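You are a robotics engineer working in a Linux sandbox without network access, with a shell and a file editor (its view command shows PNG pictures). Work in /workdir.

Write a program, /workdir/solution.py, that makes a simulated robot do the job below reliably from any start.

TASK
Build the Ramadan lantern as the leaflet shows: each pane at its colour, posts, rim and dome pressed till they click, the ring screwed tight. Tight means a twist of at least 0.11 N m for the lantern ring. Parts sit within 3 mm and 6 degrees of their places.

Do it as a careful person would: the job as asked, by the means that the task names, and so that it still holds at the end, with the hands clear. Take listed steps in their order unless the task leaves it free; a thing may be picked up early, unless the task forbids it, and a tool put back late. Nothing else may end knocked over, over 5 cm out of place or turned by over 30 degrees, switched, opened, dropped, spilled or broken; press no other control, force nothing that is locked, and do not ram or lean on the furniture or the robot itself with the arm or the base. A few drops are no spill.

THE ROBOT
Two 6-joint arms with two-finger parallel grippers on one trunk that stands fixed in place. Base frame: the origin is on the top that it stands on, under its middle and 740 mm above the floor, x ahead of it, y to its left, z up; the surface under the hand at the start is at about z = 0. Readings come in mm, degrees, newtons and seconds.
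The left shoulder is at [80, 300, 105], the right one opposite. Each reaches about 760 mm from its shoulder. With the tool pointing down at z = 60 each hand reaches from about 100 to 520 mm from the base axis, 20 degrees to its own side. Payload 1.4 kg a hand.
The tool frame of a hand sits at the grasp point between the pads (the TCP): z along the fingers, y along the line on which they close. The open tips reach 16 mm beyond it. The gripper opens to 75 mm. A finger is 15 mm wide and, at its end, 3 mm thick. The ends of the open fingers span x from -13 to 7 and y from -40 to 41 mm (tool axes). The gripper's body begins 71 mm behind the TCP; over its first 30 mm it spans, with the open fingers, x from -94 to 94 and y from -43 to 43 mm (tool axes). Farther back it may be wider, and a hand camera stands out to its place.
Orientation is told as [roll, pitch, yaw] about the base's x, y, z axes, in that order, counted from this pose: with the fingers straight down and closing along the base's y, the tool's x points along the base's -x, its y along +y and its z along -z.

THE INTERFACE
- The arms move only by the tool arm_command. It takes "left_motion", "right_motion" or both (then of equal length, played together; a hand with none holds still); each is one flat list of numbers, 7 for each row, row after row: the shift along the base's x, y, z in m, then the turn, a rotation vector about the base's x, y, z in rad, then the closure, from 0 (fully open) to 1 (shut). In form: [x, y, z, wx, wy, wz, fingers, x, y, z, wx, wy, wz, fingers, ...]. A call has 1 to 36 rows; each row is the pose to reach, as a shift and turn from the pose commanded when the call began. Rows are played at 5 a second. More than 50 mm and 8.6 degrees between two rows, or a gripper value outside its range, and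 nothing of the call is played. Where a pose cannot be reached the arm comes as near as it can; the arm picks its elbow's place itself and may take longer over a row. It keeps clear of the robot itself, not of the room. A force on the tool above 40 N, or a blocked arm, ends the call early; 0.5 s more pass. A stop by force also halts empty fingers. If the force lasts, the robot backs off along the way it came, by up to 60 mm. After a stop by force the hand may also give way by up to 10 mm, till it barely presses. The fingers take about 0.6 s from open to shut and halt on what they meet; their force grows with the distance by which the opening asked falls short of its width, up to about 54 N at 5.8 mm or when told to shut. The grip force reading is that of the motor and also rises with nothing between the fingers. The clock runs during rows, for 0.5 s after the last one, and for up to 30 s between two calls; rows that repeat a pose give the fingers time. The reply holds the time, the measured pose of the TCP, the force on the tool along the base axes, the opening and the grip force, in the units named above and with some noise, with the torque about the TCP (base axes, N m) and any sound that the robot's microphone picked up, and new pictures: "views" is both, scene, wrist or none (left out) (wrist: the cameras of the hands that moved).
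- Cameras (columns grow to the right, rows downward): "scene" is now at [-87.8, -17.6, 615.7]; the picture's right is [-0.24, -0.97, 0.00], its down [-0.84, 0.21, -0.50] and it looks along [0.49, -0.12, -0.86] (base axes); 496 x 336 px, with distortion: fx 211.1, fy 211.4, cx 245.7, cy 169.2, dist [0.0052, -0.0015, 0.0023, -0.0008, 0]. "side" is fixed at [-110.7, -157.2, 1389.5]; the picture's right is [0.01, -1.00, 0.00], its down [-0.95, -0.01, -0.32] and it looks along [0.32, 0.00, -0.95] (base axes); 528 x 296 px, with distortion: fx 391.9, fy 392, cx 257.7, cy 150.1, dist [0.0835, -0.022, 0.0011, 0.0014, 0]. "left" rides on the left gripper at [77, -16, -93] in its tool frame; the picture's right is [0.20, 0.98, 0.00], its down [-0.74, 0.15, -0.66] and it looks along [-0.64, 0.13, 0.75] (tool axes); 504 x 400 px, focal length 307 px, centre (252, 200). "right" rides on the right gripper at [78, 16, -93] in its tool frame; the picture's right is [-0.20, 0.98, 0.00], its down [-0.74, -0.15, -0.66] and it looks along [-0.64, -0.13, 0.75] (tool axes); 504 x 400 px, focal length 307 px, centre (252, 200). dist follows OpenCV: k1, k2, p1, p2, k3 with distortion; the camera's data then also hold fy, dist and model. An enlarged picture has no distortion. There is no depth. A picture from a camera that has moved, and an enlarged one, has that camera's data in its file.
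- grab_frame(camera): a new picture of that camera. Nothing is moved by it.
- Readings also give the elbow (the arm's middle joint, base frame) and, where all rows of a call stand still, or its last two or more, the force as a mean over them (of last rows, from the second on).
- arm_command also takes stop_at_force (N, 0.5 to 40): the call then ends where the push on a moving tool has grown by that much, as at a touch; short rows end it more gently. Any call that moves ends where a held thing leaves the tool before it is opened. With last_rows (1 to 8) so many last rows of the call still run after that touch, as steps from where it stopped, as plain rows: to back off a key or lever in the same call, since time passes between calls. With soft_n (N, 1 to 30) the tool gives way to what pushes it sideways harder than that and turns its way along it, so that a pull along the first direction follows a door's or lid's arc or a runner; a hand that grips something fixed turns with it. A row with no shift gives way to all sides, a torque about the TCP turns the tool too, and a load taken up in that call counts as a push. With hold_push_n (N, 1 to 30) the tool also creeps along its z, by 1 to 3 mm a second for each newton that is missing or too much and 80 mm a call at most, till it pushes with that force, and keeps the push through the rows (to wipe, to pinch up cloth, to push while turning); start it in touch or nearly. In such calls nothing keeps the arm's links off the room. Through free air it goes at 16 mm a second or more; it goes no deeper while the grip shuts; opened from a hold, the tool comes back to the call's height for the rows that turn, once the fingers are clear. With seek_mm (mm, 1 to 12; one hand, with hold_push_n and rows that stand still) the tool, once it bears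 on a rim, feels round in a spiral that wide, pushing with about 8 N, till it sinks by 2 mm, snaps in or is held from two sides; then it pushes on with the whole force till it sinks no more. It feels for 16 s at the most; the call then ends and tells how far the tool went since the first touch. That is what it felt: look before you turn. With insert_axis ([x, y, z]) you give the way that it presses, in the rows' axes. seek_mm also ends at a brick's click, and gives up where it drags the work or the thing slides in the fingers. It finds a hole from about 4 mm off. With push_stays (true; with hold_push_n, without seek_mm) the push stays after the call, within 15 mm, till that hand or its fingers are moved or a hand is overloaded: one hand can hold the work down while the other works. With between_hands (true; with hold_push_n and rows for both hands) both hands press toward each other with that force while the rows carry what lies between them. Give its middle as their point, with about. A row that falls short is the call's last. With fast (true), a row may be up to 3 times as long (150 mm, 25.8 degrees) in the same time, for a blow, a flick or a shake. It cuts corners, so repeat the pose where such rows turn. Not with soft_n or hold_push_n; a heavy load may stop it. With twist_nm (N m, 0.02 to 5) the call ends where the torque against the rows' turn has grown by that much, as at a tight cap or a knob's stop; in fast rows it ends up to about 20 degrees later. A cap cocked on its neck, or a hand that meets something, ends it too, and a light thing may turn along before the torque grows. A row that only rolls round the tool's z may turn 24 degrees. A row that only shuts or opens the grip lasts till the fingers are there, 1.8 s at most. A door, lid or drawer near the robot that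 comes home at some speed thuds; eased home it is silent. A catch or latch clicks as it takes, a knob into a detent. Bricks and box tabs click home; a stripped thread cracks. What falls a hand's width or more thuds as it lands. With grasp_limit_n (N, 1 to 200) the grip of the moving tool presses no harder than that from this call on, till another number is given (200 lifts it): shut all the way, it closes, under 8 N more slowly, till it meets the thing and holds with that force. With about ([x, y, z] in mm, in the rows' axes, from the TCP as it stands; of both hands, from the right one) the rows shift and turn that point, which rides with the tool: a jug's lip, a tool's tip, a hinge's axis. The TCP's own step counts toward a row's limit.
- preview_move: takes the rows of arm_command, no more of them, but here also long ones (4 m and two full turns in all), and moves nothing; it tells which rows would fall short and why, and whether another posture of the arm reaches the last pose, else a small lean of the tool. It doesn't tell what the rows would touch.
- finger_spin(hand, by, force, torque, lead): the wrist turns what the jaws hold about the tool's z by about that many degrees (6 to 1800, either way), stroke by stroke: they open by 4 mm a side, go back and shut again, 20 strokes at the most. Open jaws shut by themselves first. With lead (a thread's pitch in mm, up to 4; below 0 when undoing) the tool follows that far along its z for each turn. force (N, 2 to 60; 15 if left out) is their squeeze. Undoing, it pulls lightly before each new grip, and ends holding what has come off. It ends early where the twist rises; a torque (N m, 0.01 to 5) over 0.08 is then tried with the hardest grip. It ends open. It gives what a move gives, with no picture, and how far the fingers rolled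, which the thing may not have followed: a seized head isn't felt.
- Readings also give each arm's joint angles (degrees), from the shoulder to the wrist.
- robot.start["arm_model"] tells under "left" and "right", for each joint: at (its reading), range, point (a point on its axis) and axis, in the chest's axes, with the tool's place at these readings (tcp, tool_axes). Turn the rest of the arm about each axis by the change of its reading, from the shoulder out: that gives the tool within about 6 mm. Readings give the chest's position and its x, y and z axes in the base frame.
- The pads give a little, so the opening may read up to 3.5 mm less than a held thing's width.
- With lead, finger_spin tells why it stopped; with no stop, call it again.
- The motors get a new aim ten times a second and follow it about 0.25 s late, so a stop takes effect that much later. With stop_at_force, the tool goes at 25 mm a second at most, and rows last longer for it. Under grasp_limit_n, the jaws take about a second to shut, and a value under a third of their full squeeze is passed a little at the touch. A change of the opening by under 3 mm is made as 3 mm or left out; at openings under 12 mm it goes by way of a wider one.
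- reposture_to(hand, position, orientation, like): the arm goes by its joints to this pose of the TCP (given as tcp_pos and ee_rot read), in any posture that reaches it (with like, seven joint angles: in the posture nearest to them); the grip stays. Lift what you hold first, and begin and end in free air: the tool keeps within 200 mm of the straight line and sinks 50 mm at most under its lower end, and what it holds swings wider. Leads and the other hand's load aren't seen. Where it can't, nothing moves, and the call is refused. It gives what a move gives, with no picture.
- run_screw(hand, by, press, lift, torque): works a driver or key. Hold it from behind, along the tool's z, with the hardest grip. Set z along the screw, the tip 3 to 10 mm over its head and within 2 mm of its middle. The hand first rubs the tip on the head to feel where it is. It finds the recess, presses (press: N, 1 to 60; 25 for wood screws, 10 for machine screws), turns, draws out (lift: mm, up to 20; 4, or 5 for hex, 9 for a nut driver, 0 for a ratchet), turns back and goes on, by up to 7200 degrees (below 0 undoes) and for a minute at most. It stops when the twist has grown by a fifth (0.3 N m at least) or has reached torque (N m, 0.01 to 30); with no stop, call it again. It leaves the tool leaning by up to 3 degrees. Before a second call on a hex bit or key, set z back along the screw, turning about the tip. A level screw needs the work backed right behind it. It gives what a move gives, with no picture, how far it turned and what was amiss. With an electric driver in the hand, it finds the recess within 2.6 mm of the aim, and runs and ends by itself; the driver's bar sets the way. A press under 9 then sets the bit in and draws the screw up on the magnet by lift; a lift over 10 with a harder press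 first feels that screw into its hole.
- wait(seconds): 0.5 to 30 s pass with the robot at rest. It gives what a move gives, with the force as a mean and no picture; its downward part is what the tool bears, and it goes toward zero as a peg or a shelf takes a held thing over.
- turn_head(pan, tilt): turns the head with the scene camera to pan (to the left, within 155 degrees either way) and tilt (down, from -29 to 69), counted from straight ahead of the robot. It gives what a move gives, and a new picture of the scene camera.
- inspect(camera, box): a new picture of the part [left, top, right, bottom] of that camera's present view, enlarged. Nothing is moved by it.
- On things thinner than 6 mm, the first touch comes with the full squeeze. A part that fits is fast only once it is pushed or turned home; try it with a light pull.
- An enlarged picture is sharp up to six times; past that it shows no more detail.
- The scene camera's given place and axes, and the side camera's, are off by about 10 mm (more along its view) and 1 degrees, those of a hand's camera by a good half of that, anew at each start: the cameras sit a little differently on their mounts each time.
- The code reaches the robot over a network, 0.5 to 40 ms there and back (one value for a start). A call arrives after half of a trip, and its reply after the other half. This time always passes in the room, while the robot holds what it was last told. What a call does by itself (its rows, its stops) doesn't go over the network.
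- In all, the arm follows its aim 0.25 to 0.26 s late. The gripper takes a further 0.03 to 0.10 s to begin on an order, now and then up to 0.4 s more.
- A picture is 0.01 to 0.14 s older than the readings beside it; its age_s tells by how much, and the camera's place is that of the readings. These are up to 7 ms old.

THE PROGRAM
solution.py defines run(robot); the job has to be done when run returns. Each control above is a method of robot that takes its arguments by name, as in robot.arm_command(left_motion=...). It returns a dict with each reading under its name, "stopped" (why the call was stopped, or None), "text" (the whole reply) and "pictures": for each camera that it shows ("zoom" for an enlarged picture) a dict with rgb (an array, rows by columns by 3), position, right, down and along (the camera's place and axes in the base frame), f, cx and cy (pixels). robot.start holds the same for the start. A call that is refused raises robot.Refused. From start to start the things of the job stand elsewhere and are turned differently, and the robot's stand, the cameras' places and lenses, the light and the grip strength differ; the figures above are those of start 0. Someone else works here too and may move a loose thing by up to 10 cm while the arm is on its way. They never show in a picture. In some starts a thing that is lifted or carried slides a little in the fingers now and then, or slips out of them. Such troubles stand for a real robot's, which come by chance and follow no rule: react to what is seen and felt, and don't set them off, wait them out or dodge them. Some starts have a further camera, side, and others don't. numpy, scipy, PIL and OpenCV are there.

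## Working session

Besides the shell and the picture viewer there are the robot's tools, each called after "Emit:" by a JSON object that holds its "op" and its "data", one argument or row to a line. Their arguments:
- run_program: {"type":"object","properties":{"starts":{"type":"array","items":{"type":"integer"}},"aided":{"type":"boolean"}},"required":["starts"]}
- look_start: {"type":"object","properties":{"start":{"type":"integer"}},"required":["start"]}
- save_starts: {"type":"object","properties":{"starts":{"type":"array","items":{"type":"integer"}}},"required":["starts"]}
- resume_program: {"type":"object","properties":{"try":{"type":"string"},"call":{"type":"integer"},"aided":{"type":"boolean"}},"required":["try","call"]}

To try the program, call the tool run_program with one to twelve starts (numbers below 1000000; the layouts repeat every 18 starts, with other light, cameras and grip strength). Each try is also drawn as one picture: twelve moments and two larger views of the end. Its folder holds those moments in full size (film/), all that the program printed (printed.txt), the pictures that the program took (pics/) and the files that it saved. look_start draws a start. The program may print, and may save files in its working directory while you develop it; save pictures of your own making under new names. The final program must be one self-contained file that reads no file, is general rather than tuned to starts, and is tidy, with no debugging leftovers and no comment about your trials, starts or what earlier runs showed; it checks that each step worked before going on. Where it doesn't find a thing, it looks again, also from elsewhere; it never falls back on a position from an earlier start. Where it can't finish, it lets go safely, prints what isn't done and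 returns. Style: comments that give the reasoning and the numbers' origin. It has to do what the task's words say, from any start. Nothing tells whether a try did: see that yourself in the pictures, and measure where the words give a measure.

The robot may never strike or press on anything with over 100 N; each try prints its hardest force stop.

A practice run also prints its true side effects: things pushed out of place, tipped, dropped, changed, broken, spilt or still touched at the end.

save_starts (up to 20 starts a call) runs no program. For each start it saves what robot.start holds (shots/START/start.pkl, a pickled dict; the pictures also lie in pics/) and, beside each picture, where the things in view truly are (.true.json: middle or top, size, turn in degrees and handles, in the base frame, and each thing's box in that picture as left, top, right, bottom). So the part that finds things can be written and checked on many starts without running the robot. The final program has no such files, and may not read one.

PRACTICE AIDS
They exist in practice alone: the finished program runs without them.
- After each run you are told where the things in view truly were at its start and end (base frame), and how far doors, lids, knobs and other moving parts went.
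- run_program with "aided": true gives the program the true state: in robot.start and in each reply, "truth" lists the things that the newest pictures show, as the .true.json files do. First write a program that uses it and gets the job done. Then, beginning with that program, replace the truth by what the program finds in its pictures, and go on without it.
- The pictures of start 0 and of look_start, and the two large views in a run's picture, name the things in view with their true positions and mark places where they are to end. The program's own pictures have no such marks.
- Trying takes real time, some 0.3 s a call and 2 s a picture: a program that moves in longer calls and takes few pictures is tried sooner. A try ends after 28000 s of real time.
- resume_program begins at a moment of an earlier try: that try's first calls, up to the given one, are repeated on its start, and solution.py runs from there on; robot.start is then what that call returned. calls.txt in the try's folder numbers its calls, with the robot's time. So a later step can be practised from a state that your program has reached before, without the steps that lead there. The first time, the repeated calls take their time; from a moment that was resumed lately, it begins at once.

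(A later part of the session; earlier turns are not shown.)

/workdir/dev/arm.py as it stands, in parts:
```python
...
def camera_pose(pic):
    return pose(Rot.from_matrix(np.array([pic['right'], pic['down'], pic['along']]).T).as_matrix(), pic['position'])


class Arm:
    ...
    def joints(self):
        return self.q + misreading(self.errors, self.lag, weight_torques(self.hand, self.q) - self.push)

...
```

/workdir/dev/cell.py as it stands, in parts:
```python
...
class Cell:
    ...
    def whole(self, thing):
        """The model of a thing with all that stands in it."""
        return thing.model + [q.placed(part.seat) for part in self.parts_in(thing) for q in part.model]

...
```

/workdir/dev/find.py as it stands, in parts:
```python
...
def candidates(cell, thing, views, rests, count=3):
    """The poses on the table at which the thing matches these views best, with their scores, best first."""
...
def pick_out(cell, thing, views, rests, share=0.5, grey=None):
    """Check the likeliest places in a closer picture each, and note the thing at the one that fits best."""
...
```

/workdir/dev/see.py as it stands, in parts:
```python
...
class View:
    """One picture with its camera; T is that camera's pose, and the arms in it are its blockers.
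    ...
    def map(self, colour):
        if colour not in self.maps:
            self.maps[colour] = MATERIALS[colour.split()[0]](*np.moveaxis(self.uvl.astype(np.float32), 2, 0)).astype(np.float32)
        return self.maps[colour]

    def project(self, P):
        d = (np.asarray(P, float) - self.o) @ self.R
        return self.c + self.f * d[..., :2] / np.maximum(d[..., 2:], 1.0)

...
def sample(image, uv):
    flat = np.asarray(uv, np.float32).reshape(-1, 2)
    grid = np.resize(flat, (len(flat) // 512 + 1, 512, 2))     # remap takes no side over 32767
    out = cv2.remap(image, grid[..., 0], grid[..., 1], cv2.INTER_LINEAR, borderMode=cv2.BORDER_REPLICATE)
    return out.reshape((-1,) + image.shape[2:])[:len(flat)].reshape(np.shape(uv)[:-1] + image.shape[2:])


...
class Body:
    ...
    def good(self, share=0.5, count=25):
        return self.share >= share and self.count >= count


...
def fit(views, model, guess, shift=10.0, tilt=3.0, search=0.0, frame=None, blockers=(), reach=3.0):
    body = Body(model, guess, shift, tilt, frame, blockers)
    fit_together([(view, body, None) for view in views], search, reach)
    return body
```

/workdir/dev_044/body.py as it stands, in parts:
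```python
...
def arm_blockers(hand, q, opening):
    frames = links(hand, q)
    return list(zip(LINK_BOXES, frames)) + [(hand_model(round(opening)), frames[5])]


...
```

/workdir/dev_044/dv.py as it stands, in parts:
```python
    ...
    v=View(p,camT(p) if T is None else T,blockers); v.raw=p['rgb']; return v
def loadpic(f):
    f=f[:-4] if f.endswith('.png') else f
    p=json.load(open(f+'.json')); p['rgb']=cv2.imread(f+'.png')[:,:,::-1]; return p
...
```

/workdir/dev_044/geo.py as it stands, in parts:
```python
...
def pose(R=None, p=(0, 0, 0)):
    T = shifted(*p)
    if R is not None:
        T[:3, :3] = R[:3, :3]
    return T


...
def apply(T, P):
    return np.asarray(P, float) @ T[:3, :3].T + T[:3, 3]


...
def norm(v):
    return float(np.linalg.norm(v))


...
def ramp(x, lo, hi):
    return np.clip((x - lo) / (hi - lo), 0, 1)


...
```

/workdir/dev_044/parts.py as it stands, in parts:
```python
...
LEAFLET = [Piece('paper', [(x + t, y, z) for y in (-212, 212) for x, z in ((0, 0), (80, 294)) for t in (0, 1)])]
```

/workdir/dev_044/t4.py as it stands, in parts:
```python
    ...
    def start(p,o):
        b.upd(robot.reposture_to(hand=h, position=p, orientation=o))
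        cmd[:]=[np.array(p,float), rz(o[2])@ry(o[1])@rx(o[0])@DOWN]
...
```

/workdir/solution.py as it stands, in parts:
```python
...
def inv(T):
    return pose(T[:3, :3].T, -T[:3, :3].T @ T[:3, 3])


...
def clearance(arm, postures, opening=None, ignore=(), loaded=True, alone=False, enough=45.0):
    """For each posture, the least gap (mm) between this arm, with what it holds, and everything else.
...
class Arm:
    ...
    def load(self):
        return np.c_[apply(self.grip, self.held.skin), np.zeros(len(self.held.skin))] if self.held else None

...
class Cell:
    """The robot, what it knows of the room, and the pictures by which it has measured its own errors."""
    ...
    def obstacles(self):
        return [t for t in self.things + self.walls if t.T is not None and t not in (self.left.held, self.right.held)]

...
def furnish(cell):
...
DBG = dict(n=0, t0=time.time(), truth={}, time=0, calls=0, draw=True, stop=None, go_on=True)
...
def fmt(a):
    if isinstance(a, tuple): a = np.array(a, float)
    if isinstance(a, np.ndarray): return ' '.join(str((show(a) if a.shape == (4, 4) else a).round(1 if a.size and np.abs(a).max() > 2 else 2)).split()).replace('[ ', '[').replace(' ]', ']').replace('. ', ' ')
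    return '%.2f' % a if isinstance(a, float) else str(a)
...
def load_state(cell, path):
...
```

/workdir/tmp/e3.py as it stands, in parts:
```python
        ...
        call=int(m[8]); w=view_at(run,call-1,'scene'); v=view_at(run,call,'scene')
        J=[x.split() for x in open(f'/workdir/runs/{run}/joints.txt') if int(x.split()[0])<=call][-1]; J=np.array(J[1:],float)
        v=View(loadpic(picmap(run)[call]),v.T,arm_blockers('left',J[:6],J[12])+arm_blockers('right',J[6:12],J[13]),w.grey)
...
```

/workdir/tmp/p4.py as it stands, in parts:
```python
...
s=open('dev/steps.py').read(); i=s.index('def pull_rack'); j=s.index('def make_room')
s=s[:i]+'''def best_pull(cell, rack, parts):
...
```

```bash
cd /workdir; grep -n "^def \|^exec\|^import" tmp/g1.py | cut -c1-150; cat > tmp/h.py <<'E'
import sys,glob,os
src=open('/workdir/solution.py').read()
exec(src); DBG['draw']=False
def note(*a,**k): pass
def state(run,pat,k=0):
    cell=Cell(type('R',(),{'start':pickle.load(open('/workdir/shots/0/start.pkl','rb'))})); furnish(cell)
    f=sorted(glob.glob('/workdir/runs/%s/%s.pkl'%(run,pat))); load_state(cell,f[k]); return cell
def whyl(arm,q,opening=None,ignore=()):
    out={}
    for t in arm.cell.obstacles():
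        if t not in ignore: out[t.name]=min(out.get(t.name,99),clearance(arm,q,opening,[o for o in arm.cell.obstacles() if o is not t],loaded=False,alone=True)[0])
    out['self/floor']=clearance(arm,q,opening,arm.cell.obstacles(),loaded=False,alone=True)[0]
    return [(k,round(float(v),1)) for k,v in sorted(out.items(),key=lambda kv:kv[1])[:3]]
E
cat > tmp/x.py <<'E'
exec(open('tmp/h.py').read())
for run,name,k in (('051_start1028','s*_crown',0),('051_start1037','s*_ring',1)):
    cell=state(run,name,k)
    print(run,'base',fmt(cell.base.T))
    for w in cell.walls+[cell.leaflet]+cell.racks+cell.parts[-2:]: print('  ',w.name,fmt(w.T),w.slack)
    for a in cell.arms.values(): print('  ',a.hand,fmt(a.joints),fmt(a.errors[:6]),a.slack,len(a.balked), a.grip is not None and fmt(inv(a.grip)))
E
python3 tmp/x.py 2>&1 | tail -30
```

```text
1:exec(open('/workdir/tmp/rp.py').read())
2:def why(arm,q,opening,ignore):
9:def report(run,call,name):
051_start1028 base [187.2 11.2 -1 0.2 -0.2 113.6]
   stand [274.7 -694.9 0 0 0 91.8] 2.0
   rear [-170 0 0 0 0 180.] 2.0
   wall [545.9 9.5 0 0 0 1.] 2.0
   wall [-14.7 419.7 0 0 0 92.] 2.0
   wall [12.2 -699.9 0 0 0 -89.] 2.0
   leaflet [274.7 -694.9 0 0 0 91.8] 3.0
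   pane rack [464.4 208.4 -2.9 -1.3 -0.3 179.] 0.0
   post rack [451.6 -52.5 -2.3 0.1 0.4 1.4] 0.0
   crown [384.5 -527.1 0 0 0 -48.] 3.0
   ring [270.4 -564.7 13.3 -102 0 15.5] 3.0
   left [-54.3 -14.4 83.6 83.6 -12.7 -0.2] [1.4 -0.8 0.6 1.1 -0.8 2.4] 0.0 0 [1.5 36.7 24.7 179.5 20 179.7]
   right [-0.6 -23 61.8 80.2 -0.3 0.5] [0.49 -0.8 -0.52 -1.36 1.1 -1.41] 0.0 0 [-5.6 -2.2 81.3 179.6 32.2 -161.2]
051_start1037 base [231.7 23.5 1.1 0.3 -0.2 62.9]
   stand [438.9 -401.5 0 0 0 1.1] 2.0
   rear [-170 0 0 0 0 180.] 2.0
   wall [545.9 9.5 0 0 0 1.] 2.0
   wall [-7.4 423.9 0 0 0 91.] 2.0
   wall [12.3 -703.9 0 0 0 -89.] 2.0
   leaflet [438.9 -401.5 0 0 0 1.1] 3.0
   pane rack [449.4 209.3 -2.1 -1.4 0.1 -177.3] 0.0
   post rack [458 -30.7 0.6 -0.2 -0.4 1.5] 0.0
   crown [232.3 22.5 204 0.3 -0.2 62.9] 0.0
   ring [255.6 -407.9 44.1 -100.6 -0.3 141.3] 0.0
   left [-13.8 -22.9 97.4 83.1 -55.4 -70.3] [1.34 -0.36 -0.49 1.24 -0.15 0.61] 0.0 0 [-3.9 0.3 110.4 -179.9 22.5 -179.9]
   right [-50.4 -6.1 129.4 59.4 10.6 -78.] [1.24 0.43 -1.14 -1.66 -0.02 1.07] 0.0 0 [-0 -12.5 7.1 180 89.6 -90.]
```

```bash
cd /workdir; sed -n '/^def find_room/,/^def [a-z_]*(/p' dev/find.py; grep -n "^def " dev/find.py dev/room.py | cut -c1-130; grep -H "leaflet\|^c[0-9]* wall\|room" runs/051_start1028/log.txt | cut -c1-220 | head -20
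```

```text
def find_room(cell, views, leaflet, slack):
    """Note the three walls, the leaflet's stand, which is taken to be solid behind the sheet, and the room's rear.

    There a cabinet and a door frame stand at the table's edge, 200 mm behind the robot, in reach of the elbows."""
    cell.walls, whole = [], cell.look('scene')
    if not pick_out(cell, leaflet, [whole], leaflet.rests, 0.3, whole.grey):        # only the exact grey tells paper from wall
        raise Trouble('the leaflet is not seen')
    sheet = leaflet.points
    cell.walls = [Thing('stand', [Piece(None, np.vstack([sheet, sheet + 150 * X]))], leaflet.T),
                  Thing('rear', WALL, rz(180) @ shifted(170)),
                  *[find_wall(views, way, np.arange(near, 850, 2.0)) for way, near in ((0, 400), (90, 330), (-90, 330))]]
    for wall in cell.walls:
        wall.slack = slack


def colour_scores(view, points, blockers=()):
dev/find.py:65:def candidates(cell, thing, views, rests, count=3):
dev/find.py:82:def others(cell, *things):
dev/find.py:87:def glance(cell, camera, thing, guess=None, search=12.0, shift=(10, 10, 2), tilt=(0.7, 0.7, 10), reaches=(3,), grey
dev/find.py:102:def turn_round(thing, found):
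dev/find.py:123:def see(arm, thing, **doubt):
dev/find.py:134:def turn_to(arm, target, distances, ignore=()):
dev/find.py:145:def look_over(arm, thing):
dev/find.py:151:def head_views(cell):
dev/find.py:158:def hand_views(cell, near):
dev/find.py:167:def pick_out(cell, thing, views, rests, share=0.5, grey=None):
dev/find.py:188:def locate(cell, thing, views=None):
dev/find.py:208:def find_wall(views, facing_yaw, offsets):
dev/find.py:223:def find_room(cell, views, leaflet, slack):
dev/find.py:238:def colour_scores(view, points, blockers=()):
dev/find.py:244:def read_marks(cell):
dev/find.py:254:def match_panes(cell, rack, marks):
dev/room.py:58:def table_gaps(cell, spots, ignore=(), enough=110.0):
dev/room.py:67:def arms_apart(arm, postures, enough=60.0, parked=False):
dev/room.py:83:def clearance(arm, postures, opening=None, ignore=(), loaded=True, alone=False, enough=45.0):
dev/room.py:108:def stride(hand, postures):
dev/room.py:115:def leg(hand, a, b, step):
dev/room.py:122:def route(arm, goal, wanted=22.0):
dev/room.py:173:def viewpoints(arm, target, distances, count=500, turns=70.0, tilts=(0, 55), alone=True):
runs/051_start1028/log.txt:c2 ===== survey_room base 0 3.90 
runs/051_start1028/log.txt:c15 see scene leaflet [523.8 -782 2.8 -0 -2.2 42.1] [-0.6 -1.8 2.8 -0.1 -2.2 -2.2] 0.39 37 #1@15
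runs/051_start1028/log.txt:c15 candidate leaflet 0.25 0.39 37 
runs/051_start1028/log.txt:c16 see scene leaflet [234.1 -658.9 6.2 -0.4 -0.9 87.7] [-12.1 4.5 6.2 -0.4 -1 8.1] 0.82 31 #2@16
runs/051_start1028/log.txt:c16 candidate leaflet 0.22 0.82 31 
runs/051_start1028/log.txt:c17 see scene leaflet [447.3 -508.8 -28.9 2.7 -0.3 1.6] [14.8 -10.6 -28.9 2.7 -0.4 -3.4] 0.69 136 #3@17
runs/051_start1028/log.txt:c17 candidate leaflet 0.21 0.69 136 
runs/051_start1028/log.txt:c17 wall -1.00 548.00 32.33 
runs/051_start1028/log.txt:c17 wall 91.00 412.00 65.63 
runs/051_start1028/log.txt:c17 wall -91.00 672.00 12.26 
runs/051_start1028/log.txt:c49 see scene leaflet [525 -737.9 -0.9 0 -2.7 52.2] [8.3 -0.9 -0.9 0 -2.7 0.1] 0.47 39 #14@49
runs/051_start1028/log.txt:c49 candidate leaflet 0.24 0.47 39 
runs/051_start1028/log.txt:c50 see scene leaflet [280.8 -680.8 7.4 -0.2 -0.4 88.2] [-8.8 0.8 7.4 -0.2 -0.5 5.6] 0.76 28 #15@50
runs/051_start1028/log.txt:c50 candidate leaflet 0.21 0.76 28 
runs/051_start1028/log.txt:c51 see scene leaflet [437.7 -359.8 0.6 -0 1.5 -179.1] [-5.2 1.3 0.6 -0 1.5 -0.9] 0.42 87 #16@51
runs/051_start1028/log.txt:c51 candidate leaflet 0.19 0.42 87 
runs/051_start1028/log.txt:c51 wall 0.00 554.00 29.13 
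runs/051_start1028/log.txt:c51 wall 92.00 422.00 63.22 
runs/051_start1028/log.txt:c51 wall -89.00 706.00 7.58 
runs/051_start1028/log.txt:c99 see scene leaflet [274.7 -692 0.7 -0.3 -0.6 91.8] [-3.7 3.2 0.7 -0.3 -0.6 4.5] 0.85 33 #37@99
```

```bash
cd /workdir; sed -n 1,101p dev/find.py | grep -v "^\s*note("; sed -n 151,222p dev/find.py; for f in runs/051*/log.txt runs/044*/log.txt; do echo "$(echo $f | cut -c6-18) $(grep 'see scene leaflet' $f | tail -3 | awk '{print $5,$6,$10,$(NF-2),$(NF-1),"|"}' | tr '\n' ' ')"; done; python3 tmp/m.py tmp/a.png 3 0.8 runs/051_start1028/v002.jpg runs/051_start1028/v003.jpg runs/051_start1028/v016.jpg
```

```text
# ---------------------------------------------------------------- finding things on the table

WALL = [Piece(None, block((0, 400), (-1000, 1000), (0, 900)))]
TABLE = block(np.arange(44, 560, 4), np.arange(-780, 720, 4), (0,))     # all that either arm can reach


class Pattern:
    """A thing in one of the ways that it rests on the table, for a search over all places and turns."""

    def __init__(self, model, rest, period):
        self.model = [Piece(q.colour, q.points, q.normal) for q in model if q.colour in MATERIALS.keys() - {'gap', 'bore'}]
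        points = apply(rest, np.vstack([q.points for q in model]))
        self.rest, self.height, self.radius = rest, points[:, 2].max(), np.linalg.norm(points[:, :2], axis=1).max()
        self.blur = np.clip(self.radius / 24, 2.0, 10.0)
        self.yaws = np.linspace(0, period, math.ceil(np.radians(period) * self.radius / (2.5 * self.blur)), endpoint=False)

    @functools.lru_cache(2000)
    def probes(self, slope, yaw):
        """Points just inside and outside its outline, and their colours, for an eye that looks along x and so far down."""
        eye = shifted(z=self.height / 2) @ ry(90 + slope) @ rz(-90) @ shifted(z=-600)
        scale = min(1.5, 140 / math.hypot(self.radius, self.height / 2))
        view = View({'rgb': np.zeros((8, 8, 3)), 'f': 600 * scale, 'cx': 160, 'cy': 160}, eye)
        view.h = view.w = 320
        T = rz(yaw) @ self.rest
        spots, n, colours = outline(view, self.model, T)
        some = np.linspace(0, len(spots) - 1, min(len(spots), 60)).astype(int)
        spots, out = apply(T, spots[some]), self.blur * n[some] @ view.R[:, :2].T
        return np.stack([spots - out, spots + 1.4 * out]), colours[some]

    def search(self, view, spots, blockers):
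        """The best score (0 to 1) at each of these spots of the table, and the yaw that gives it."""
        scores, yaws = np.zeros((2, len(spots)))
        middle = spots + Z * self.height / 2
        shown = np.flatnonzero(view.inside(view.project(middle)) & (view.depth(middle) > 80))
        if not len(shown):
            return scores, yaws
        k = view.f / np.median(view.depth(middle[shown]))
        free = 1 - view.mask([apply(T, q.points) for model, T in view.blockers + blockers for q in model], k).astype(np.float32)
        free[[0, -1]] = free[:, [0, -1]] = 0
        around = cv2.blur(view.map(self.model[0].colour) * free, (int(1.5 * min(self.radius, 60) * k) + 1,) * 2)
        shown = shown[sample(around, view.project(middle[shown])) > 0.1]
        ray = middle[shown] - view.o
        bearing = np.degrees(np.arctan2(ray[:, 1], ray[:, 0]))
        slopes = 12 * np.round(np.degrees(np.arctan2(-ray[:, 2], np.hypot(*ray.T[:2]))) / 12)
        maps = {c: np.dstack([cv2.GaussianBlur(view.map(c), (0, 0), 0.6 * self.blur * k), free])
                for c in {q.colour for q in self.model}}
        for slope in np.unique(slopes):
            group, bearings = shown[slopes == slope], bearing[slopes == slope]
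            frames = (inv(view.T) @ shifted(*spots[group].T) @ rz(bearings))[:, :3].astype(np.float32)
            for yaw in self.yaws:
                points, colours = self.probes(slope, yaw)
                total, seen = 0, np.full(len(group), 0.25 * len(colours) + 1)      # so a mostly hidden thing scores low
                for c in set(colours):
                    d = frames[:, :, :3] @ points[:, colours == c].reshape(-1, 3).T.astype(np.float32) + frames[:, :, 3:]
                    uv = np.stack([view.c[i] + view.f * d[:, i] / np.maximum(d[:, 2], 1) for i in (0, 1)], -1)
                    inner, outer = np.split(sample(maps[c], uv), 2, axis=1)
                    weight = inner[..., 1] * outer[..., 1]
                    total = total + np.sum(weight * np.clip(inner[..., 0] - outer[..., 0], -0.3, 1), 1)
                    seen = seen + weight.sum(1)
                better = total / seen > scores[group]
                scores[group[better]], yaws[group[better]] = (total / seen)[better], (bearings + yaw)[better]
        return scores, yaws


def candidates(cell, thing, views, rests, count=3):
    """The poses on the table at which the thing matches these views best, with their scores, best first."""
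    found, own = [], [thing] + cell.parts_in(thing)
    for rest in rests:
        symmetric = thing in cell.parts and abs(rest[2, 2]) > 0.99
        pattern = Pattern(cell.whole(thing), rest, 360 / len(thing.alike) if symmetric else 360)
        spots = TABLE[np.all(TABLE[:, :2] % (4 if pattern.blur < 4 else 8) < 4, 1)]
        spots = spots[table_gaps(cell, spots, own, 1.0) > -4]
        scores, yaws = np.array([pattern.search(view, spots, others(cell, *own)) for view in views]).transpose(1, 0, 2)
        yaws, scores = yaws[scores.argmax(0), np.arange(len(spots))], scores.max(0)
        for _ in range(count):
            k = np.argmax(scores)
            found.append((scores[k], shifted(*spots[k]) @ rz(yaws[k]) @ rest))
            scores[np.linalg.norm(spots - spots[k], axis=1) < max(25, 0.6 * pattern.radius)] = 0
    return [(score, T) for score, T in sorted(found, key=lambda f: -f[0])[:count] if score > 0.12]


def others(cell, *things):
    """What may stand in the way of a look at these things."""
    return [(t.model, t.T) for t in cell.things if t.T is not None and t not in things and t.lumps[0].colour]


def glance(cell, camera, thing, guess=None, search=12.0, shift=(10, 10, 2), tilt=(0.7, 0.7, 10), reaches=(3,), grey=None):
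    """Fit a thing, with all that stands in it, to a new picture enlarged to where it is thought to be."""
    guess = thing.T if guess is None else guess
    model, blockers = cell.whole(thing), others(cell, thing, *cell.parts_in(thing))
    view = cell.look(camera, apply(guess, np.vstack([q.points for q in model])), search + 6, grey=grey)
    tilt = tilt * np.array([1, 1, 0.01 if thing.round and abs(guess[2, 2]) > 0.9 else 1])
    # The long sides of a loose post fit wherever it is taken to end, so several places along it are tried.
    slides = (0, -8, 8, -16, 16, -24, 24) if thing.model is POST and not thing.holder else (0,)
    found = max((fit([view], model, guess @ shifted(z=slide), shift, tilt, search, pose(p=guess[:3, 3]), blockers, reach)
                 for reach in reaches for slide in slides), key=lambda body: body.count)
    found.view = view
    return found


def head_views(cell):
    """The whole table in eight enlarged pictures."""
    cell.park()
    return [cell.look('scene', block(x, (y - 200, y + 200), (0, 100)), 0)
            for x in ((70, 330), (300, 560)) for y in (-510, -170, 170, 510)]


def hand_views(cell, near):
    """Pictures from the hands of what lies behind things for the head, beginning near this point."""
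    for spot in sorted(block((190, 430), (-520, -290, -60, 170, 380), (20,)), key=lambda p: norm(p - near)):
        for arm in sorted(cell.arms.values(), key=lambda arm: abs(norm(spot - arm.shoulder) - 330)):
            if not arm.held and turn_to(arm, spot, (260, 380)):
                yield [cell.look(arm.hand)]
                break


def pick_out(cell, thing, views, rests, share=0.5, grey=None):
    """Check the likeliest places in a closer picture each, and note the thing at the one that fits best."""
    best = (0, None, None)
    for score, guess in candidates(cell, thing, views, rests):
        if score < best[0]:
            break
        found = glance(cell, views[0].name, thing, guess, 8, 12, (1.5, 1.5, 10), np.arange(4, 5 + thing.radius / 25, 4), grey)
        note('candidate', thing.name, score, found.share, found.count)
        if found.good(share, 20) and not found.one_sided and score * found.share ** 2 > best[0]:
            # The fit was free to leave the table, since the camera's place is unsure; the line of sight leads back to it.
            eye, seen, meant = found.view.o, apply(found.T, thing.middle), apply(guess, thing.middle)
            spot = eye + (seen - eye) * (meant - eye)[2] / (seen - eye)[2]
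            if table_gaps(cell, spot[None] * (1, 1, 0), [thing] + cell.parts_in(thing))[0] > -4:      # else it is a wall's foot
                best = (score * found.share ** 2, shifted(*spot) @ rz(np.degrees(found.x[5])) @ shifted(*-meant) @ guess, found)
    if best[1] is not None:
        cell.put(thing, best[1])
        thing.slack = 3.0
        turn_round(thing, best[2])
    return best[1] is not None


def locate(cell, thing, views=None):
    """Search the table for a thing: with the head, and then with the hands' cameras.

    Meanwhile the hands keep clear of where it stood, since it may only be hidden."""
    before, last = thing.T, TABLE.mean(0) if thing.T is None else thing.T[:3, 3]
    if last[2] > 15 and not thing.is_over(cell.base, thing.seat):       # it has fallen from there
        thing.T = None
    thing.holder, rests = None, thing.rests if thing.maybe_upset else thing.rests[:1]
    floor, cell.floor = cell.floor, 100.0       # it may stand anywhere, so the hands keep above it
    try:
        if not pick_out(cell, thing, views or head_views(cell), rests) \
                and not any(pick_out(cell, thing, views, rests) for views in hand_views(cell, last)):
            thing.maybe_upset = True
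            raise Trouble('the %s is nowhere to be seen' % thing.name)
    finally:
        cell.floor = floor
    if before is not None and thing not in cell.parts and thing.T[:2, 0] @ before[:2, 0] < 0:
        cell.put(thing, thing.T @ rz(180))      # the base and the racks look much the same after half a turn


def find_wall(views, facing_yaw, offsets):
    """The wall that lies in about this direction: it is where the table's grey meets the walls' colour."""
    yaws = facing_yaw + np.arange(-5, 5.1, 1.0)     # the robot does not stand quite square to the table
    scores = np.zeros((len(yaws), len(offsets)))
    for (k, yaw), view in itertools.product(enumerate(yaws), views):
        line = apply(rz(yaw), block(offsets, (0,), (0,))[:, None] + np.arange(-800, 800, 12)[:, None] * Y)
        table, wall, beyond = (sample(view.map(colour), view.project(line + apply(rz(yaw), d * X)))
                               for colour, d in (('table', -4), ('wall', 4), ('wall', 16)))
        scores[k] += np.sum(table * np.minimum(wall, beyond) * view.inside(view.project(line)) * (line[..., 0] > 0), 1)
    k, j = np.unravel_index(np.argmax(scores), scores.shape)
    note('wall', yaws[k], offsets[j], scores.max())
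    # The shade at the wall's foot makes it seem about 4 mm farther off than it is.
    return Thing('wall', WALL, rz(yaws[k]) @ shifted(offsets[j] - 4))


051_start1012 [415.3 -412.1 -0.5] 1.00 211 | [447.8 -393.1 1.5] 0.99 202 | [444.1 -389.8 1.8] 0.99 202 | 
051_start1016 [425.7 -380.5 -0.] 1.00 222 | [433.1 -357.6 0.1] 1.00 233 | [430 -357.4 -0.3] 1.00 236 | 
051_start1027 [422 -482.1 -3.] 0.82 154 | [416.5 -468.4 -2.2] 0.97 182 | [414.9 -469.1 -2.4] 0.95 172 | 
051_start1028 [274.7 -692 91.8] 0.85 33 | [524.1 -757.3 44.6] 0.42 38 | [451.8 -504.7 4.2] 0.72 133 | 
051_start1030 [423.8 -416.8 -0.5] 1.00 200 | [444.4 -394.1 1.3] 0.99 203 | [443.1 -391 1.6] 0.99 203 | 
051_start1031 [439.4 -443.6 1.2] 0.94 186 | [418.8 -457.7 -1.2] 0.81 157 | [408.5 -453.7 -1.6] 0.81 158 | 
051_start1032 [438.8 -398.9 -0.3] 0.99 204 | [430.8 -411.7 -0.4] 0.96 194 | [429.4 -409.3 -0.2] 0.94 189 | 
051_start1033 [419.2 -404.6 -0.4] 1.00 215 | [433.7 -412.4 -0.3] 1.00 213 | [430.4 -410.1 0.1] 1.00 213 | 
051_start1034 [439.2 -357.3 0.3] 0.99 219 | [434 -358 -0.1] 1.00 215 | [431.9 -357.8 -0.4] 1.00 215 | 
051_start1035 [424.6 -419.5 -1.] 1.00 214 | [409.8 -433.7 -3.6] 0.95 197 | [413.1 -427.2 -2.9] 0.97 202 | 
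051_start1036 [438.1 -350.6 0.4] 0.98 220 | [426.6 -357.8 -0.] 1.00 218 | [423.1 -354.9 0.3] 1.00 218 | 
051_start1037 [436.3 -419.9 -1.] 1.00 197 | [440.1 -405.5 0.7] 0.99 198 | [439.3 -402.4 1.1] 1.00 199 | 
044_start1010 [445.9 -406.6 0.9] 1.00 214 | [437.2 -404.6 0.5] 0.99 208 | [435.3 -401.6 1.] 1.00 212 | 
044_start1012 [415.5 -412.2 -0.5] 1.00 209 | [446.6 -393.3 1.5] 0.99 200 | [444.4 -389.9 1.8] 0.97 198 | 
044_start1013 [429.5 -452.2 1.3] 0.97 206 | [421.1 -461.3 -0.8] 0.93 193 | [423.4 -459.1 -0.2] 0.88 184 | 
044_start1014 [436.4 -405.9 -0.3] 0.99 199 | [431.2 -412.5 -0.3] 0.97 195 | [429.3 -410.1 0.] 0.97 195 | 
044_start1015 [431.6 -412.1 0.] 0.96 203 | [433.1 -412.1 -0.4] 0.92 183 | [431 -407.2 0.2] 0.94 190 | 
044_start1016 [457.7 -390.8 -1.] 0.27 59 | [514.1 -517.6 12.6] 0.24 43 | [403.4 -224.8 76.] 0.37 47 | 
044_start1018 [417.7 -357.1 -0.4] 1.00 216 | [425.4 -357.1 0.1] 1.00 223 | [422.5 -354.6 0.3] 1.00 225 | 
044_start1019 [421.2 -397.7 0.2] 1.00 202 | [438.7 -405.3 0.7] 1.00 202 | [438.6 -402.1 1.] 1.00 200 | 
044_start1024 [420.2 -412.9 -0.7] 1.00 209 | [430.9 -423.1 -1.8] 1.00 207 | [429.3 -418.3 -1.3] 1.00 205 | 
044_start1025 [424.7 -424.7 -0.6] 0.99 195 | [434.1 -429.9 -0.4] 0.98 195 | [432 -428.9 -0.2] 0.99 193 | 
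044_start1026 [428.5 -404 -0.4] 1.00 204 | [432.1 -410.5 -0.3] 1.00 200 | [427 -411.4 -0.5] 1.00 202 | 
044_start1029 [418.7 -262.1 -2.7] 0.96 230 | [424.6 -254.7 -1.5] 0.97 236 | [422.2 -253.5 -1.3] 0.97 236 | 
```

View /workdir/tmp/a.png

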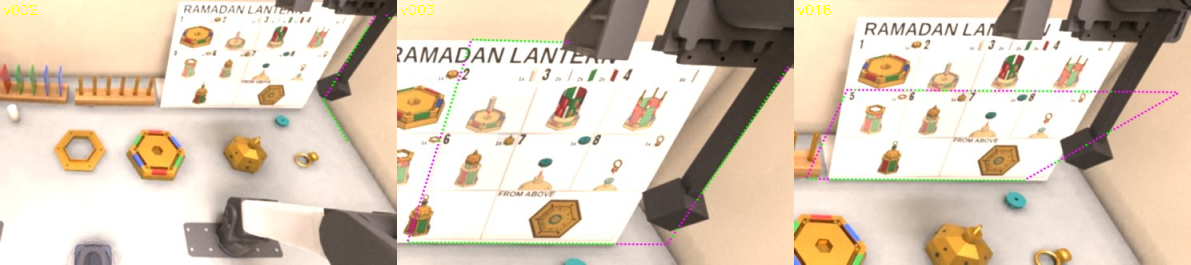

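```bash
cd /workdir; grep -n "MATERIALS" -A32 dev/see.py | sed -n 1,75p | cut -c1-170; cat tmp/rp.py | cut -c1-220 | head -30; ls runs/051_start1028/pics | head -8
```

```text
71:MATERIALS = {
72-    'gold': lambda u, v, l: ramp(v + 0.4 * u, 0.38, 0.78) * ramp(u, -0.35, -0.1) * ramp(v - u, -0.5, -0.1),
73-    'brass': lambda u, v, l: ramp(v - 0.5 * u, 0.3, 0.55) * ramp(u, -0.35, -0.1),
74-    'wood': lambda u, v, l: ramp(u + v, 0.25, 0.6) * ramp(u, 0.05, 0.15) * ramp(-np.abs(v - u - 0.15), -0.6, -0.3),
75-    'red': lambda u, v, l: ramp(u - 0.6 * v, 0.04, 0.55),
76-    'green': lambda u, v, l: ramp(-u, -0.04, 0.35) * ramp(v, 0.0, 0.2),
77-    'blue': lambda u, v, l: ramp(-v - 0.4 * u, -0.03, 0.5),
78-    'teal': lambda u, v, l: ramp(-u, 0.0, 0.3) * ramp(v, -0.5, -0.3) * ramp(-v, -0.5, -0.3),
79-    'wax': lambda u, v, l: ramp(u + v, -0.03, 0.2) * pale(u, v) * ramp(l, -1.1, -0.7),
80-    'white': lambda u, v, l: ramp(l, -0.3, 0.7) * pale(u, v),
81-    'pale': lambda u, v, l: pale(u, v),
82-    'paper': lambda u, v, l: ramp(u + v, 0.03, 0.1) * ramp(-u - v, -0.21, -0.14),
83-    'wall': lambda u, v, l: ramp(u + v, 0.13, 0.19) * ramp(-u - v, -0.5, -0.4),
84-    'table': lambda u, v, l: ramp(-np.abs(u + v - 0.02), -0.15, -0.09) * pale(u, v),
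85:    'glass': lambda u, v, l: np.max([MATERIALS[colour](u, v, l) for colour in ('red', 'green', 'blue')], 0),
86:    'gap': lambda u, v, l: 1 - MATERIALS['gold'](u, v, l),
87-    'bore': lambda u, v, l: ramp(-l, 0.3, 2.5),
88-    'dark': lambda u, v, l: ramp(-l, -0.1, 1.1) * ramp(-np.abs(u) - np.abs(v), -0.8, -0.5),
89-}
90-WAXY = ['wax', 'white']
91-TABLE_SPOTS = block(np.arange(80, 420, 10), np.arange(-400, 400, 10), (0,))
92-
93-
94-class View:
95-    """One picture with its camera; T is that camera's pose, and the arms in it are its blockers.
96-
97-    Unless it is given, the table's grey is taken from the picture or, if that shows too little table, is the usual one."""
98-
99-    def __init__(self, pic, T, blockers=(), grey=None):
100-        self.place(T)
101-        self.blockers = list(blockers)
102-        self.f, self.c = float(pic['f']), np.array([pic['cx'], pic['cy']], float)
103-        self.rgb = cv2.GaussianBlur(np.asarray(pic['rgb'], np.float32), (0, 0), 0.8)
104-        self.h, self.w = self.rgb.shape[:2]
105-        logs = np.log(self.rgb + 3.0)
106-        uvl = np.dstack([logs[..., 0] - logs[..., 1], logs[..., 1] - logs[..., 2], logs.mean(2)])
107-        spots = self.project(TABLE_SPOTS)
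108-        spots = spots[self.inside(spots)]
109-        seen = sample(uvl, spots) if len(spots) else np.zeros((0, 3))
110-        seen = seen[(np.abs(seen[:, :2] - 0.05).max(1) < 0.17) & (seen[:, 2] > 4.35)]
111-        self.grey = grey if grey is not None else np.median(seen, 0) if len(seen) > 40 else np.array([0.04, 0.05, 4.9])
112-        self.uvl = (uvl - self.grey).astype(np.float16)
113-        self.maps = {}
114-
115-    def place(self, T):
116-        self.T, self.o, self.R = T, T[:3, 3], T[:3, :3]
117-
118-    def map(self, colour):
--
120:            self.maps[colour] = MATERIALS[colour.split()[0]](*np.moveaxis(self.uvl.astype(np.float32), 2, 0)).astype(np.float32)
121-        return self.maps[colour]
122-
123-    def project(self, P):
124-        d = (np.asarray(P, float) - self.o) @ self.R
125-        return self.c + self.f * d[..., :2] / np.maximum(d[..., 2:], 1.0)
126-
127-    def depth(self, P):
128-        return (np.asarray(P, float) - self.o) @ self.R[:, 2]
129-
130-    def inside(self, uv, border=2):
131-        return (uv[..., 0] > border) & (uv[..., 0] < self.w - 1 - border) & \
132-               (uv[..., 1] > border) & (uv[..., 1] < self.h - 1 - border)
133-
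134-    def mask(self, clouds, grow=0):
135-        """Where the convex hulls of these point clouds lie in the picture."""
136-        m = np.zeros((self.h, self.w), np.uint8)
137-        for P in clouds:
138-            P = P[self.depth(P) > 5]
139-            if len(P) > 2:
140-                hull = cv2.convexHull(np.clip(self.project(P), -2e4, 2e4).astype(np.float32))
141-                cv2.fillConvexPoly(m, np.round(hull * 8).astype(np.int32), 1, shift=3)
142-        if grow >= 1:
143-            k = 2 * int(grow) + 1
144-            m = cv2.dilate(m, cv2.getStructuringElement(cv2.MORPH_ELLIPSE, (k, k)))
145-        return m
# offline replay of old runs' pictures
exec(open('/workdir/dev/dv.py').read())
import re
def states(run): return sorted(glob.glob(f'/workdir/runs/{run}/s0*.pkl')+glob.glob(f'/workdir/runs/{run}/s1*.pkl'))
def state_before(run,call): return pickle.load(open([s for s in states(run) if int(os.path.basename(s)[1:5])<=call][-1],'rb'))
@functools.lru_cache(None)
def picmap(run):
    calls=[int(l.split()[0]) for l in open(f'/workdir/runs/{run}/calls.txt') if l.split()[3:4]==['inspect']]
    fs=sorted(glob.glob(f'/workdir/runs/{run}/pics/*_zoom.png'),key=lambda f:int(os.path.basename(f).split('_')[0]))
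    return dict(zip(calls,fs))
def view_at(run,call,name):
    p=loadpic(picmap(run)[call]); st=state_before(run,call)
    if name=='scene': T=camT(p)@small(st['cell']['head_error']); bl=[]
    else:
        a=st['arms'][name]; q=ik(name,camT(p)@inv(a['mount'])); j=q+misreading(a['errors'],0,weight_torques(name,q))
        T=fk(name,j)@a['mount']@small(a['errors'][18:]); bl=arm_blockers(name,j,33)[-1:]
    v=View(p,T,bl); v.raw=p['rgb']; v.name=name; return v
def P6(s):
    x=np.array(s.split(),float); return pose(Rot.from_euler('xyz',x[3:],degrees=True).as_matrix(),x[:3])
def sees(run,what):
    for l in open(f'/workdir/runs/{run}/log.txt'):
        m=re.match(r'c(\d+) see (\w+) '+what+r' \[(.*?)\] \[.*?\] ([\d.]+) (\d+) #(\d+)@(\d+)',l)
        if m: yield int(m[7]),m[2],P6(m[3]),float(m[4]),int(m[5])
RUNS=[os.path.basename(r) for r in sorted(glob.glob('/workdir/runs/'+os.environ.get('R','041')+'_start*'))]
_d=open('/workdir/dev/dbg.py').read(); DBG={}
exec(_d[_d.index('def load_state'):_d.index('class Enough')])
def note(*a,**k): pass
class Dummy:
    start=pickle.load(open('/workdir/shots/0/start.pkl','rb')); Refused=KeyError
def cell_at(run,call):
000_left.json
000_left.png
000_right.json
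000_right.png
000_scene.json
000_scene.png
000_side.json
000_side.png
```

```bash
cd /workdir; cat >> tmp/h.py <<'E'
import json
def loadpic(f):
    d=json.load(open(f[:-4]+'.json')); d['rgb']=cv2.imread(f)[:,:,::-1].copy(); return d
@functools.lru_cache(None)
def picmap(run):
    calls=[int(l.split()[0]) for l in open(f'/workdir/runs/{run}/calls.txt') if l.split()[3:4]==['inspect']]
    fs=sorted(glob.glob(f'/workdir/runs/{run}/pics/*_zoom.png'),key=lambda f:int(os.path.basename(f).split('_')[0]))
    return dict(zip(calls,fs))
E
grep -n "def loadpic" -A6 dev/dv.py | cut -c1-200; cat > tmp/x.py <<'E'
exec(open('tmp/h.py').read())
exec(open('dev/dv.py').read()[open('dev/dv.py').read().index('def loadpic'):].split('\ndef ')[0])
import re
tiles=[]
for run in ['051_start1028','051_start1031','051_start1027','044_start1016','051_start1034','051_start1035']:
    c=[int(m[1]) for l in open(f'runs/{run}/log.txt') if (m:=re.match(r'c(\d+) see scene leaflet',l))][0]-1
    p=loadpic(picmap(run)[c]); v=View(p,camera_pose(p)); s=v.uvl[...,0]+v.uvl[...,1]
    g=lambda a:np.repeat(np.clip(a*255,0,255).astype(np.uint8)[...,None],3,2)
    tiles.append(np.hstack([x[:190,200:] for x in (p['rgb'][:,:,::-1],g(v.map('paper')),g(s.astype(np.float32)*2+0.3),g(v.uvl[...,2].astype(np.float32)*0.8+0.5))])); print(run,v.grey)
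cv2.imwrite('tmp/a.png',np.vstack(tiles))
E
python3 tmp/x.py
```

```text
8:def loadpic(f):
9-    f=f[:-4] if f.endswith('.png') else f
10-    p=json.load(open(f+'.json')); p['rgb']=cv2.imread(f+'.png')[:,:,::-1]; return p
11-def load(f,blockers=()): return mkview(loadpic(f),blockers)
12-def draw(v,items,blockers=(),gain=1.3,sc=1):
13-    im=np.clip(getattr(v,'raw',v.rgb)[:,:,::-1]*gain,0,255).astype(np.uint8).copy()
14-    if sc!=1: im=cv2.resize(im,None,fx=sc,fy=sc,interpolation=cv2.INTER_CUBIC)
051_start1028 [0.06 0.05 5.26]
051_start1031 [0.   0.02 4.81]
051_start1027 [0.02 0.08 4.85]
044_start1016 [-0.    0.02  4.95]
051_start1034 [0.01 0.05 4.94]
051_start1035 [0.   0.02 4.82]
```

View /workdir/tmp/a.png

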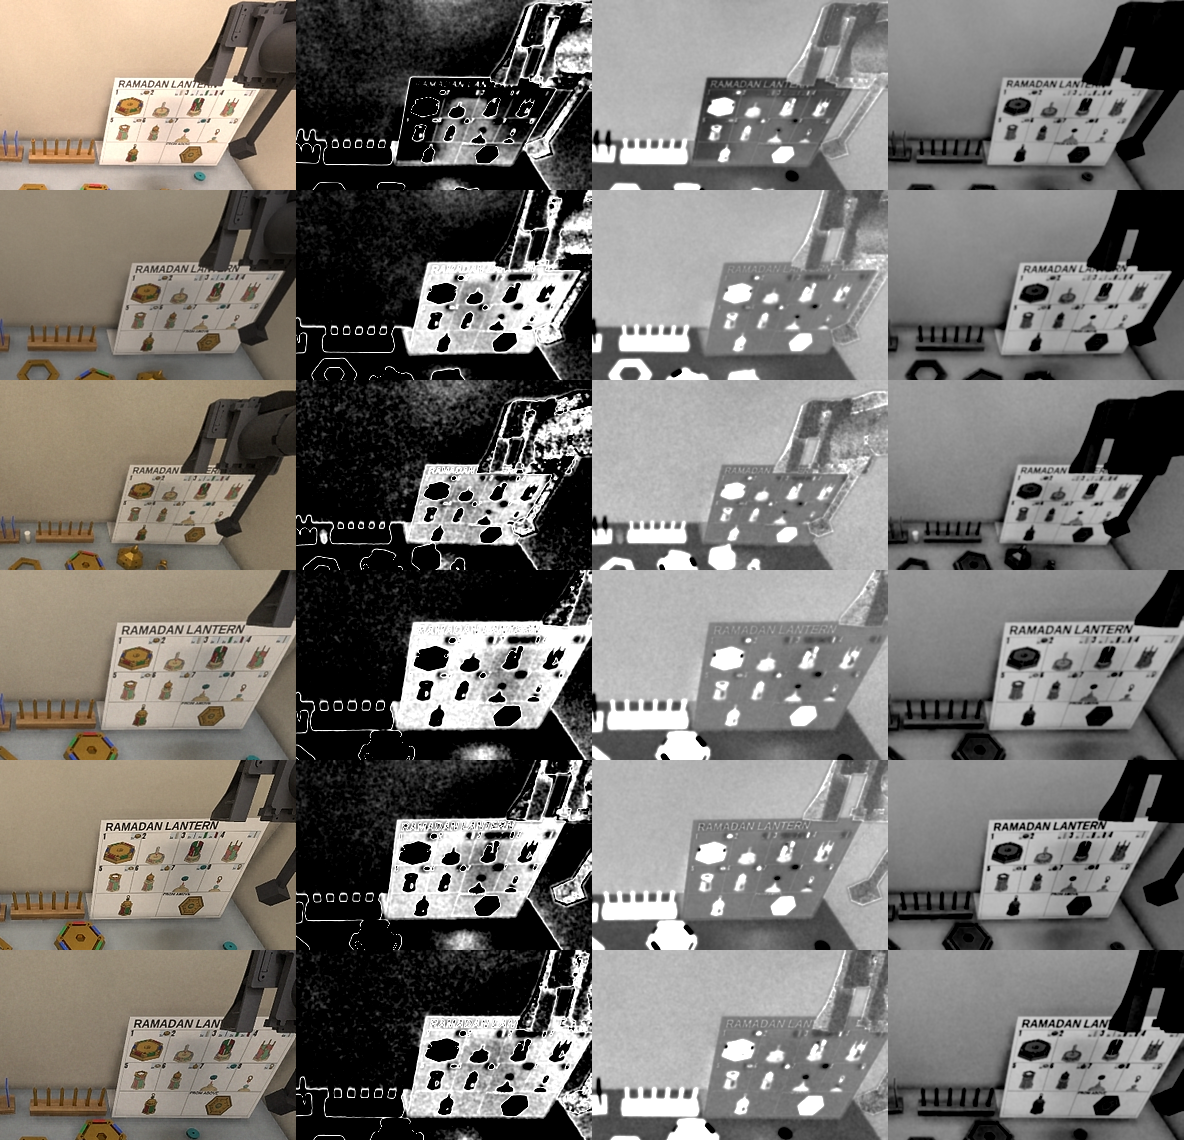

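```bash
cd /workdir; ls shots | wc -l; python3 - <<'E'
import json
d=json.load(open('/workdir/shots/0/pics/000_scene.true.json')); d=d['things'] if isinstance(d,dict) else d
print([t for t in d if 'leaf' in t['name']])
E
cat > tmp/x.py <<'E'
exec(open('tmp/h.py').read())
import re
rows=[]
for f in sorted(glob.glob('runs/0[45]*/log.txt')):
    run=f.split('/')[1]
    S=[(int(m[1]),m[2],float(m[3]),int(m[4])) for l in open(f) if (m:=re.match(r'c(\d+) see scene leaflet \[(.*?)\] \[.*?\] ([\d.]+) (\d+)',l))]
    if not S: continue
    c=S[0][0]-1; S=[s for s in S if s[0]<c+5]; b=max(S,key=lambda s:s[3])
    p=loadpic(picmap(run)[c]); v=View(p,camera_pose(p)); x=np.array(b[1].split(),float)
    if run=='051_start1028': x=np.array([430,-420,0,0,0,0.])
    elif b[2]<0.75: continue
    T=pose(Rot.from_euler('xyz',x[3:],degrees=True).as_matrix(),x[:3])
    def at(ys,ts): 
        P=np.array([(80*t,y,294*t) for y in ys for t in ts]); a=sample(v.uvl.astype(np.float32),v.project(apply(T,P))); return np.median(a[:,0]+a[:,1]),np.median(a[:,2])
    rows.append([v.grey[2],*at([190,200],np.linspace(.1,.9,9)),*at(np.linspace(-150,200,9),[.05]),*at([240],np.linspace(.5,.9,9)),*at(np.linspace(50,200,9),[1.08]),*at(np.linspace(-150,200,9),[-.1])])
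R=np.array(rows); print(len(R),'grey | paper left, paper bottom | wall left, wall top | table   (s, l)'); print(np.percentile(R,[0,5,50,95,100],axis=0)); print(R[np.argsort(-R[:,0])[:5]])
E
python3 tmp/x.py
```

```text
18
[]
55 grey | paper left, paper bottom | wall left, wall top | table   (s, l)
[[ 4.73 -0.01  0.25  0.08  0.05  0.2  -0.16  0.2  -0.04 -0.02 -0.24]
 [ 4.76  0.08  0.26  0.08  0.07  0.2  -0.09  0.21 -0.03 -0.01 -0.22]
 [ 4.88  0.09  0.29  0.09  0.1   0.21 -0.06  0.22 -0.   -0.   -0.17]
 [ 4.96  0.1   0.32  0.1   0.15  0.22 -0.02  0.23  0.03  0.01 -0.11]
 [ 5.26  0.1   0.33  0.1   0.19  0.22  0.01  0.23  0.04  0.01 -0.05]]
[[ 5.26 -0.01  0.25  0.09  0.14  0.2  -0.16  0.21  0.01 -0.01 -0.19]
 [ 4.99  0.09  0.29  0.09  0.09  0.21 -0.07  0.22 -0.02  0.01 -0.21]
 [ 4.99  0.09  0.32  0.08  0.13  0.21 -0.04  0.21  0.03 -0.01 -0.14]
 [ 4.95  0.1   0.29  0.1   0.1   0.22 -0.04  0.21  0.02  0.01 -0.19]
 [ 4.95  0.09  0.29  0.08  0.14  0.2  -0.06  0.21  0.   -0.02 -0.18]]
```

```bash
cd /workdir; cat > tmp/ed.py <<'E'
import sys; sys.path.insert(0,'tmp'); from sub import sub
sub('see.py',"""    'paper': lambda u, v, l: ramp(u + v, 0.03, 0.1) * ramp(-u - v, -0.21, -0.14),
""","""    # In a bright picture paper loses its cream tint, but it is still lighter than the wall and the table.
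    'paper': lambda u, v, l: np.maximum(ramp(u + v, 0.03, 0.1), ramp(l, 0.08, 0.2)) * ramp(-u - v, -0.21, -0.14),
""")
sub('find.py',"def pick_out(cell, thing, views, rests, share=0.5, grey=None):","def pick_out(cell, thing, views, rests, count=20, grey=None):")
sub('find.py',"found.good(share, 20) and not found.one_sided","found.good(0.5, count) and not found.one_sided")
sub('find.py',"leaflet.rests, 0.3, whole.grey):        # only","leaflet.rests, 80, whole.grey):     # only")
E
python3 tmp/ed.py; ./b.sh; cat > tmp/x.py <<'E'
exec(open('tmp/h.py').read())
import re
for f in sorted(glob.glob('runs/0[45]*/log.txt')):
    run=f.split('/')[1]
    S=[(int(m[1]),m[2],float(m[3]),int(m[4])) for l in open(f) if (m:=re.match(r'c(\d+) see scene leaflet \[(.*?)\] \[.*?\] ([\d.]+) (\d+)',l))]
    if not S: continue
    c=S[0][0]-1; S=[s for s in S if s[0]<c+5]; b=max(S,key=lambda s:s[3]); x=np.array(b[1].split(),float)
    p=loadpic(picmap(run)[c]); J=[l.split() for l in open(f'runs/{run}/joints.txt') if int(l.split()[0])<c][-1]; J=np.array(J[1:],float)
    v=View(p,camera_pose(p),arm_blockers('left',J[:6],J[12])+arm_blockers('right',J[6:12],J[13]))
    cell=Cell(type('R',(),{'start':pickle.load(open('/workdir/shots/0/start.pkl','rb'))})); furnish(cell)
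    C=candidates(cell,cell.leaflet,[v],cell.leaflet.rests); d=norm(C[0][1][:2,3]-x[:2])
    F=max((fit([v],LEAFLET,C[0][1],12,(1.5,1.5,10),8,pose(p=C[0][1][:3,3]),[],r) for r in (4,8,12)),key=lambda b:b.count)
    print(run[4:].replace('start',''),'%.0f %s %.2f %d'%(d,[round(float(s),2) for s,_ in C[:2]],F.share,F.count),end='; ')
E
python3 tmp/x.py
```

```text
55 24 [0.47, 0.27] 0.90 64; 56 9 [0.53, 0.27] 0.97 68; 58 10 [0.51, 0.25] 0.99 79; 59 7 [0.52, 0.23] 0.92 68; 61 21 [0.51, 0.25] 0.99 78; 62 4 [0.5, 0.25] 0.91 77; 64 21 [0.51, 0.3] 0.99 74; 65 10 [0.52, 0.26] 0.93 63; 66 3 [0.56, 0.29] 0.97 86; 67 17 [0.48, 0.27] 0.89 75; 68 9 [0.52, 0.28] 0.99 76; 70 9 [0.52, 0.27] 0.99 81; 73 5 [0.42, 0.22] 0.85 55; 76 20 [0.48, 0.28] 0.87 65; 77 5 [0.49, 0.23] 0.94 58; 79 9 [0.55, 0.24] 0.94 79; 80 7 [0.53, 0.31] 0.90 70; 82 16 [0.49, 0.25] 0.80 64; 83 14 [0.55, 0.25] 0.94 68; 85 19 [0.48, 0.26] 0.81 67; 86 3 [0.49, 0.27] 0.95 70; 87 30 [0.44, 0.28] 0.73 61; 88 5 [0.52, 0.26] 0.96 73; 89 11 [0.42, 0.21] 0.91 73; 1008 22 [0.51, 0.26] 0.83 73; 1009 19 [0.47, 0.27] 0.74 54; 1010 18 [0.48, 0.25] 0.90 64; 1011 9 [0.56, 0.27] 1.00 77; 1013 3 [0.49, 0.23] 0.91 69; 1014 23 [0.44, 0.22] 0.73 48; 1017 7 [0.5, 0.23] 0.97 61; 1019 20 [0.5, 0.29] 0.91 63; 1020 10 [0.53, 0.31] 0.93 65; 1021 25 [0.48, 0.26] 0.75 74; 1022 6 [0.54, 0.25] 0.97 71; 1023 2 [0.53, 0.28] 0.92 80; 1010 18 [0.48, 0.24] 0.85 61; 1012 19 [0.5, 0.25] 0.80 56; 1013 3 [0.49, 0.23] 0.92 70; 1014 23 [0.44, 0.22] 0.79 52; 1015 18 [0.44, 0.23] 0.74 51; 1016 3 [0.49, 0.26] 0.87 78; 1018 39 [0.45, 0.27] 0.64 42; 1019 20 [0.5, 0.3] 0.90 62; 1024 7 [0.55, 0.26] 0.96 80; 1025 3 [0.49, 0.22] 0.98 65; 1026 4 [0.55, 0.25] 1.00 69; 1029 11 [0.56, 0.29] 1.00 82; 1012 18 [0.5, 0.25] 0.77 54; 1016 31 [0.49, 0.26] 0.78 70; 1027 10 [0.44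, 0.22] 0.66 42; 1028 120 [0.4, 0.25] 0.76 58; 1030 10 [0.53, 0.26] 1.00 78; 1031 12 [0.45, 0.23] 0.93 70; 1032 10 [0.53, 0.23] 0.99 68; 1033 5 [0.54, 0.25] 0.93 78; 1034 16 [0.53, 0.26] 0.84 72; 1035 16 [0.49, 0.24] 0.99 82; 1036 17 [0.49, 0.27] 0.83 55; 1037 18 [0.48, 0.26] 0.79 52; 
```

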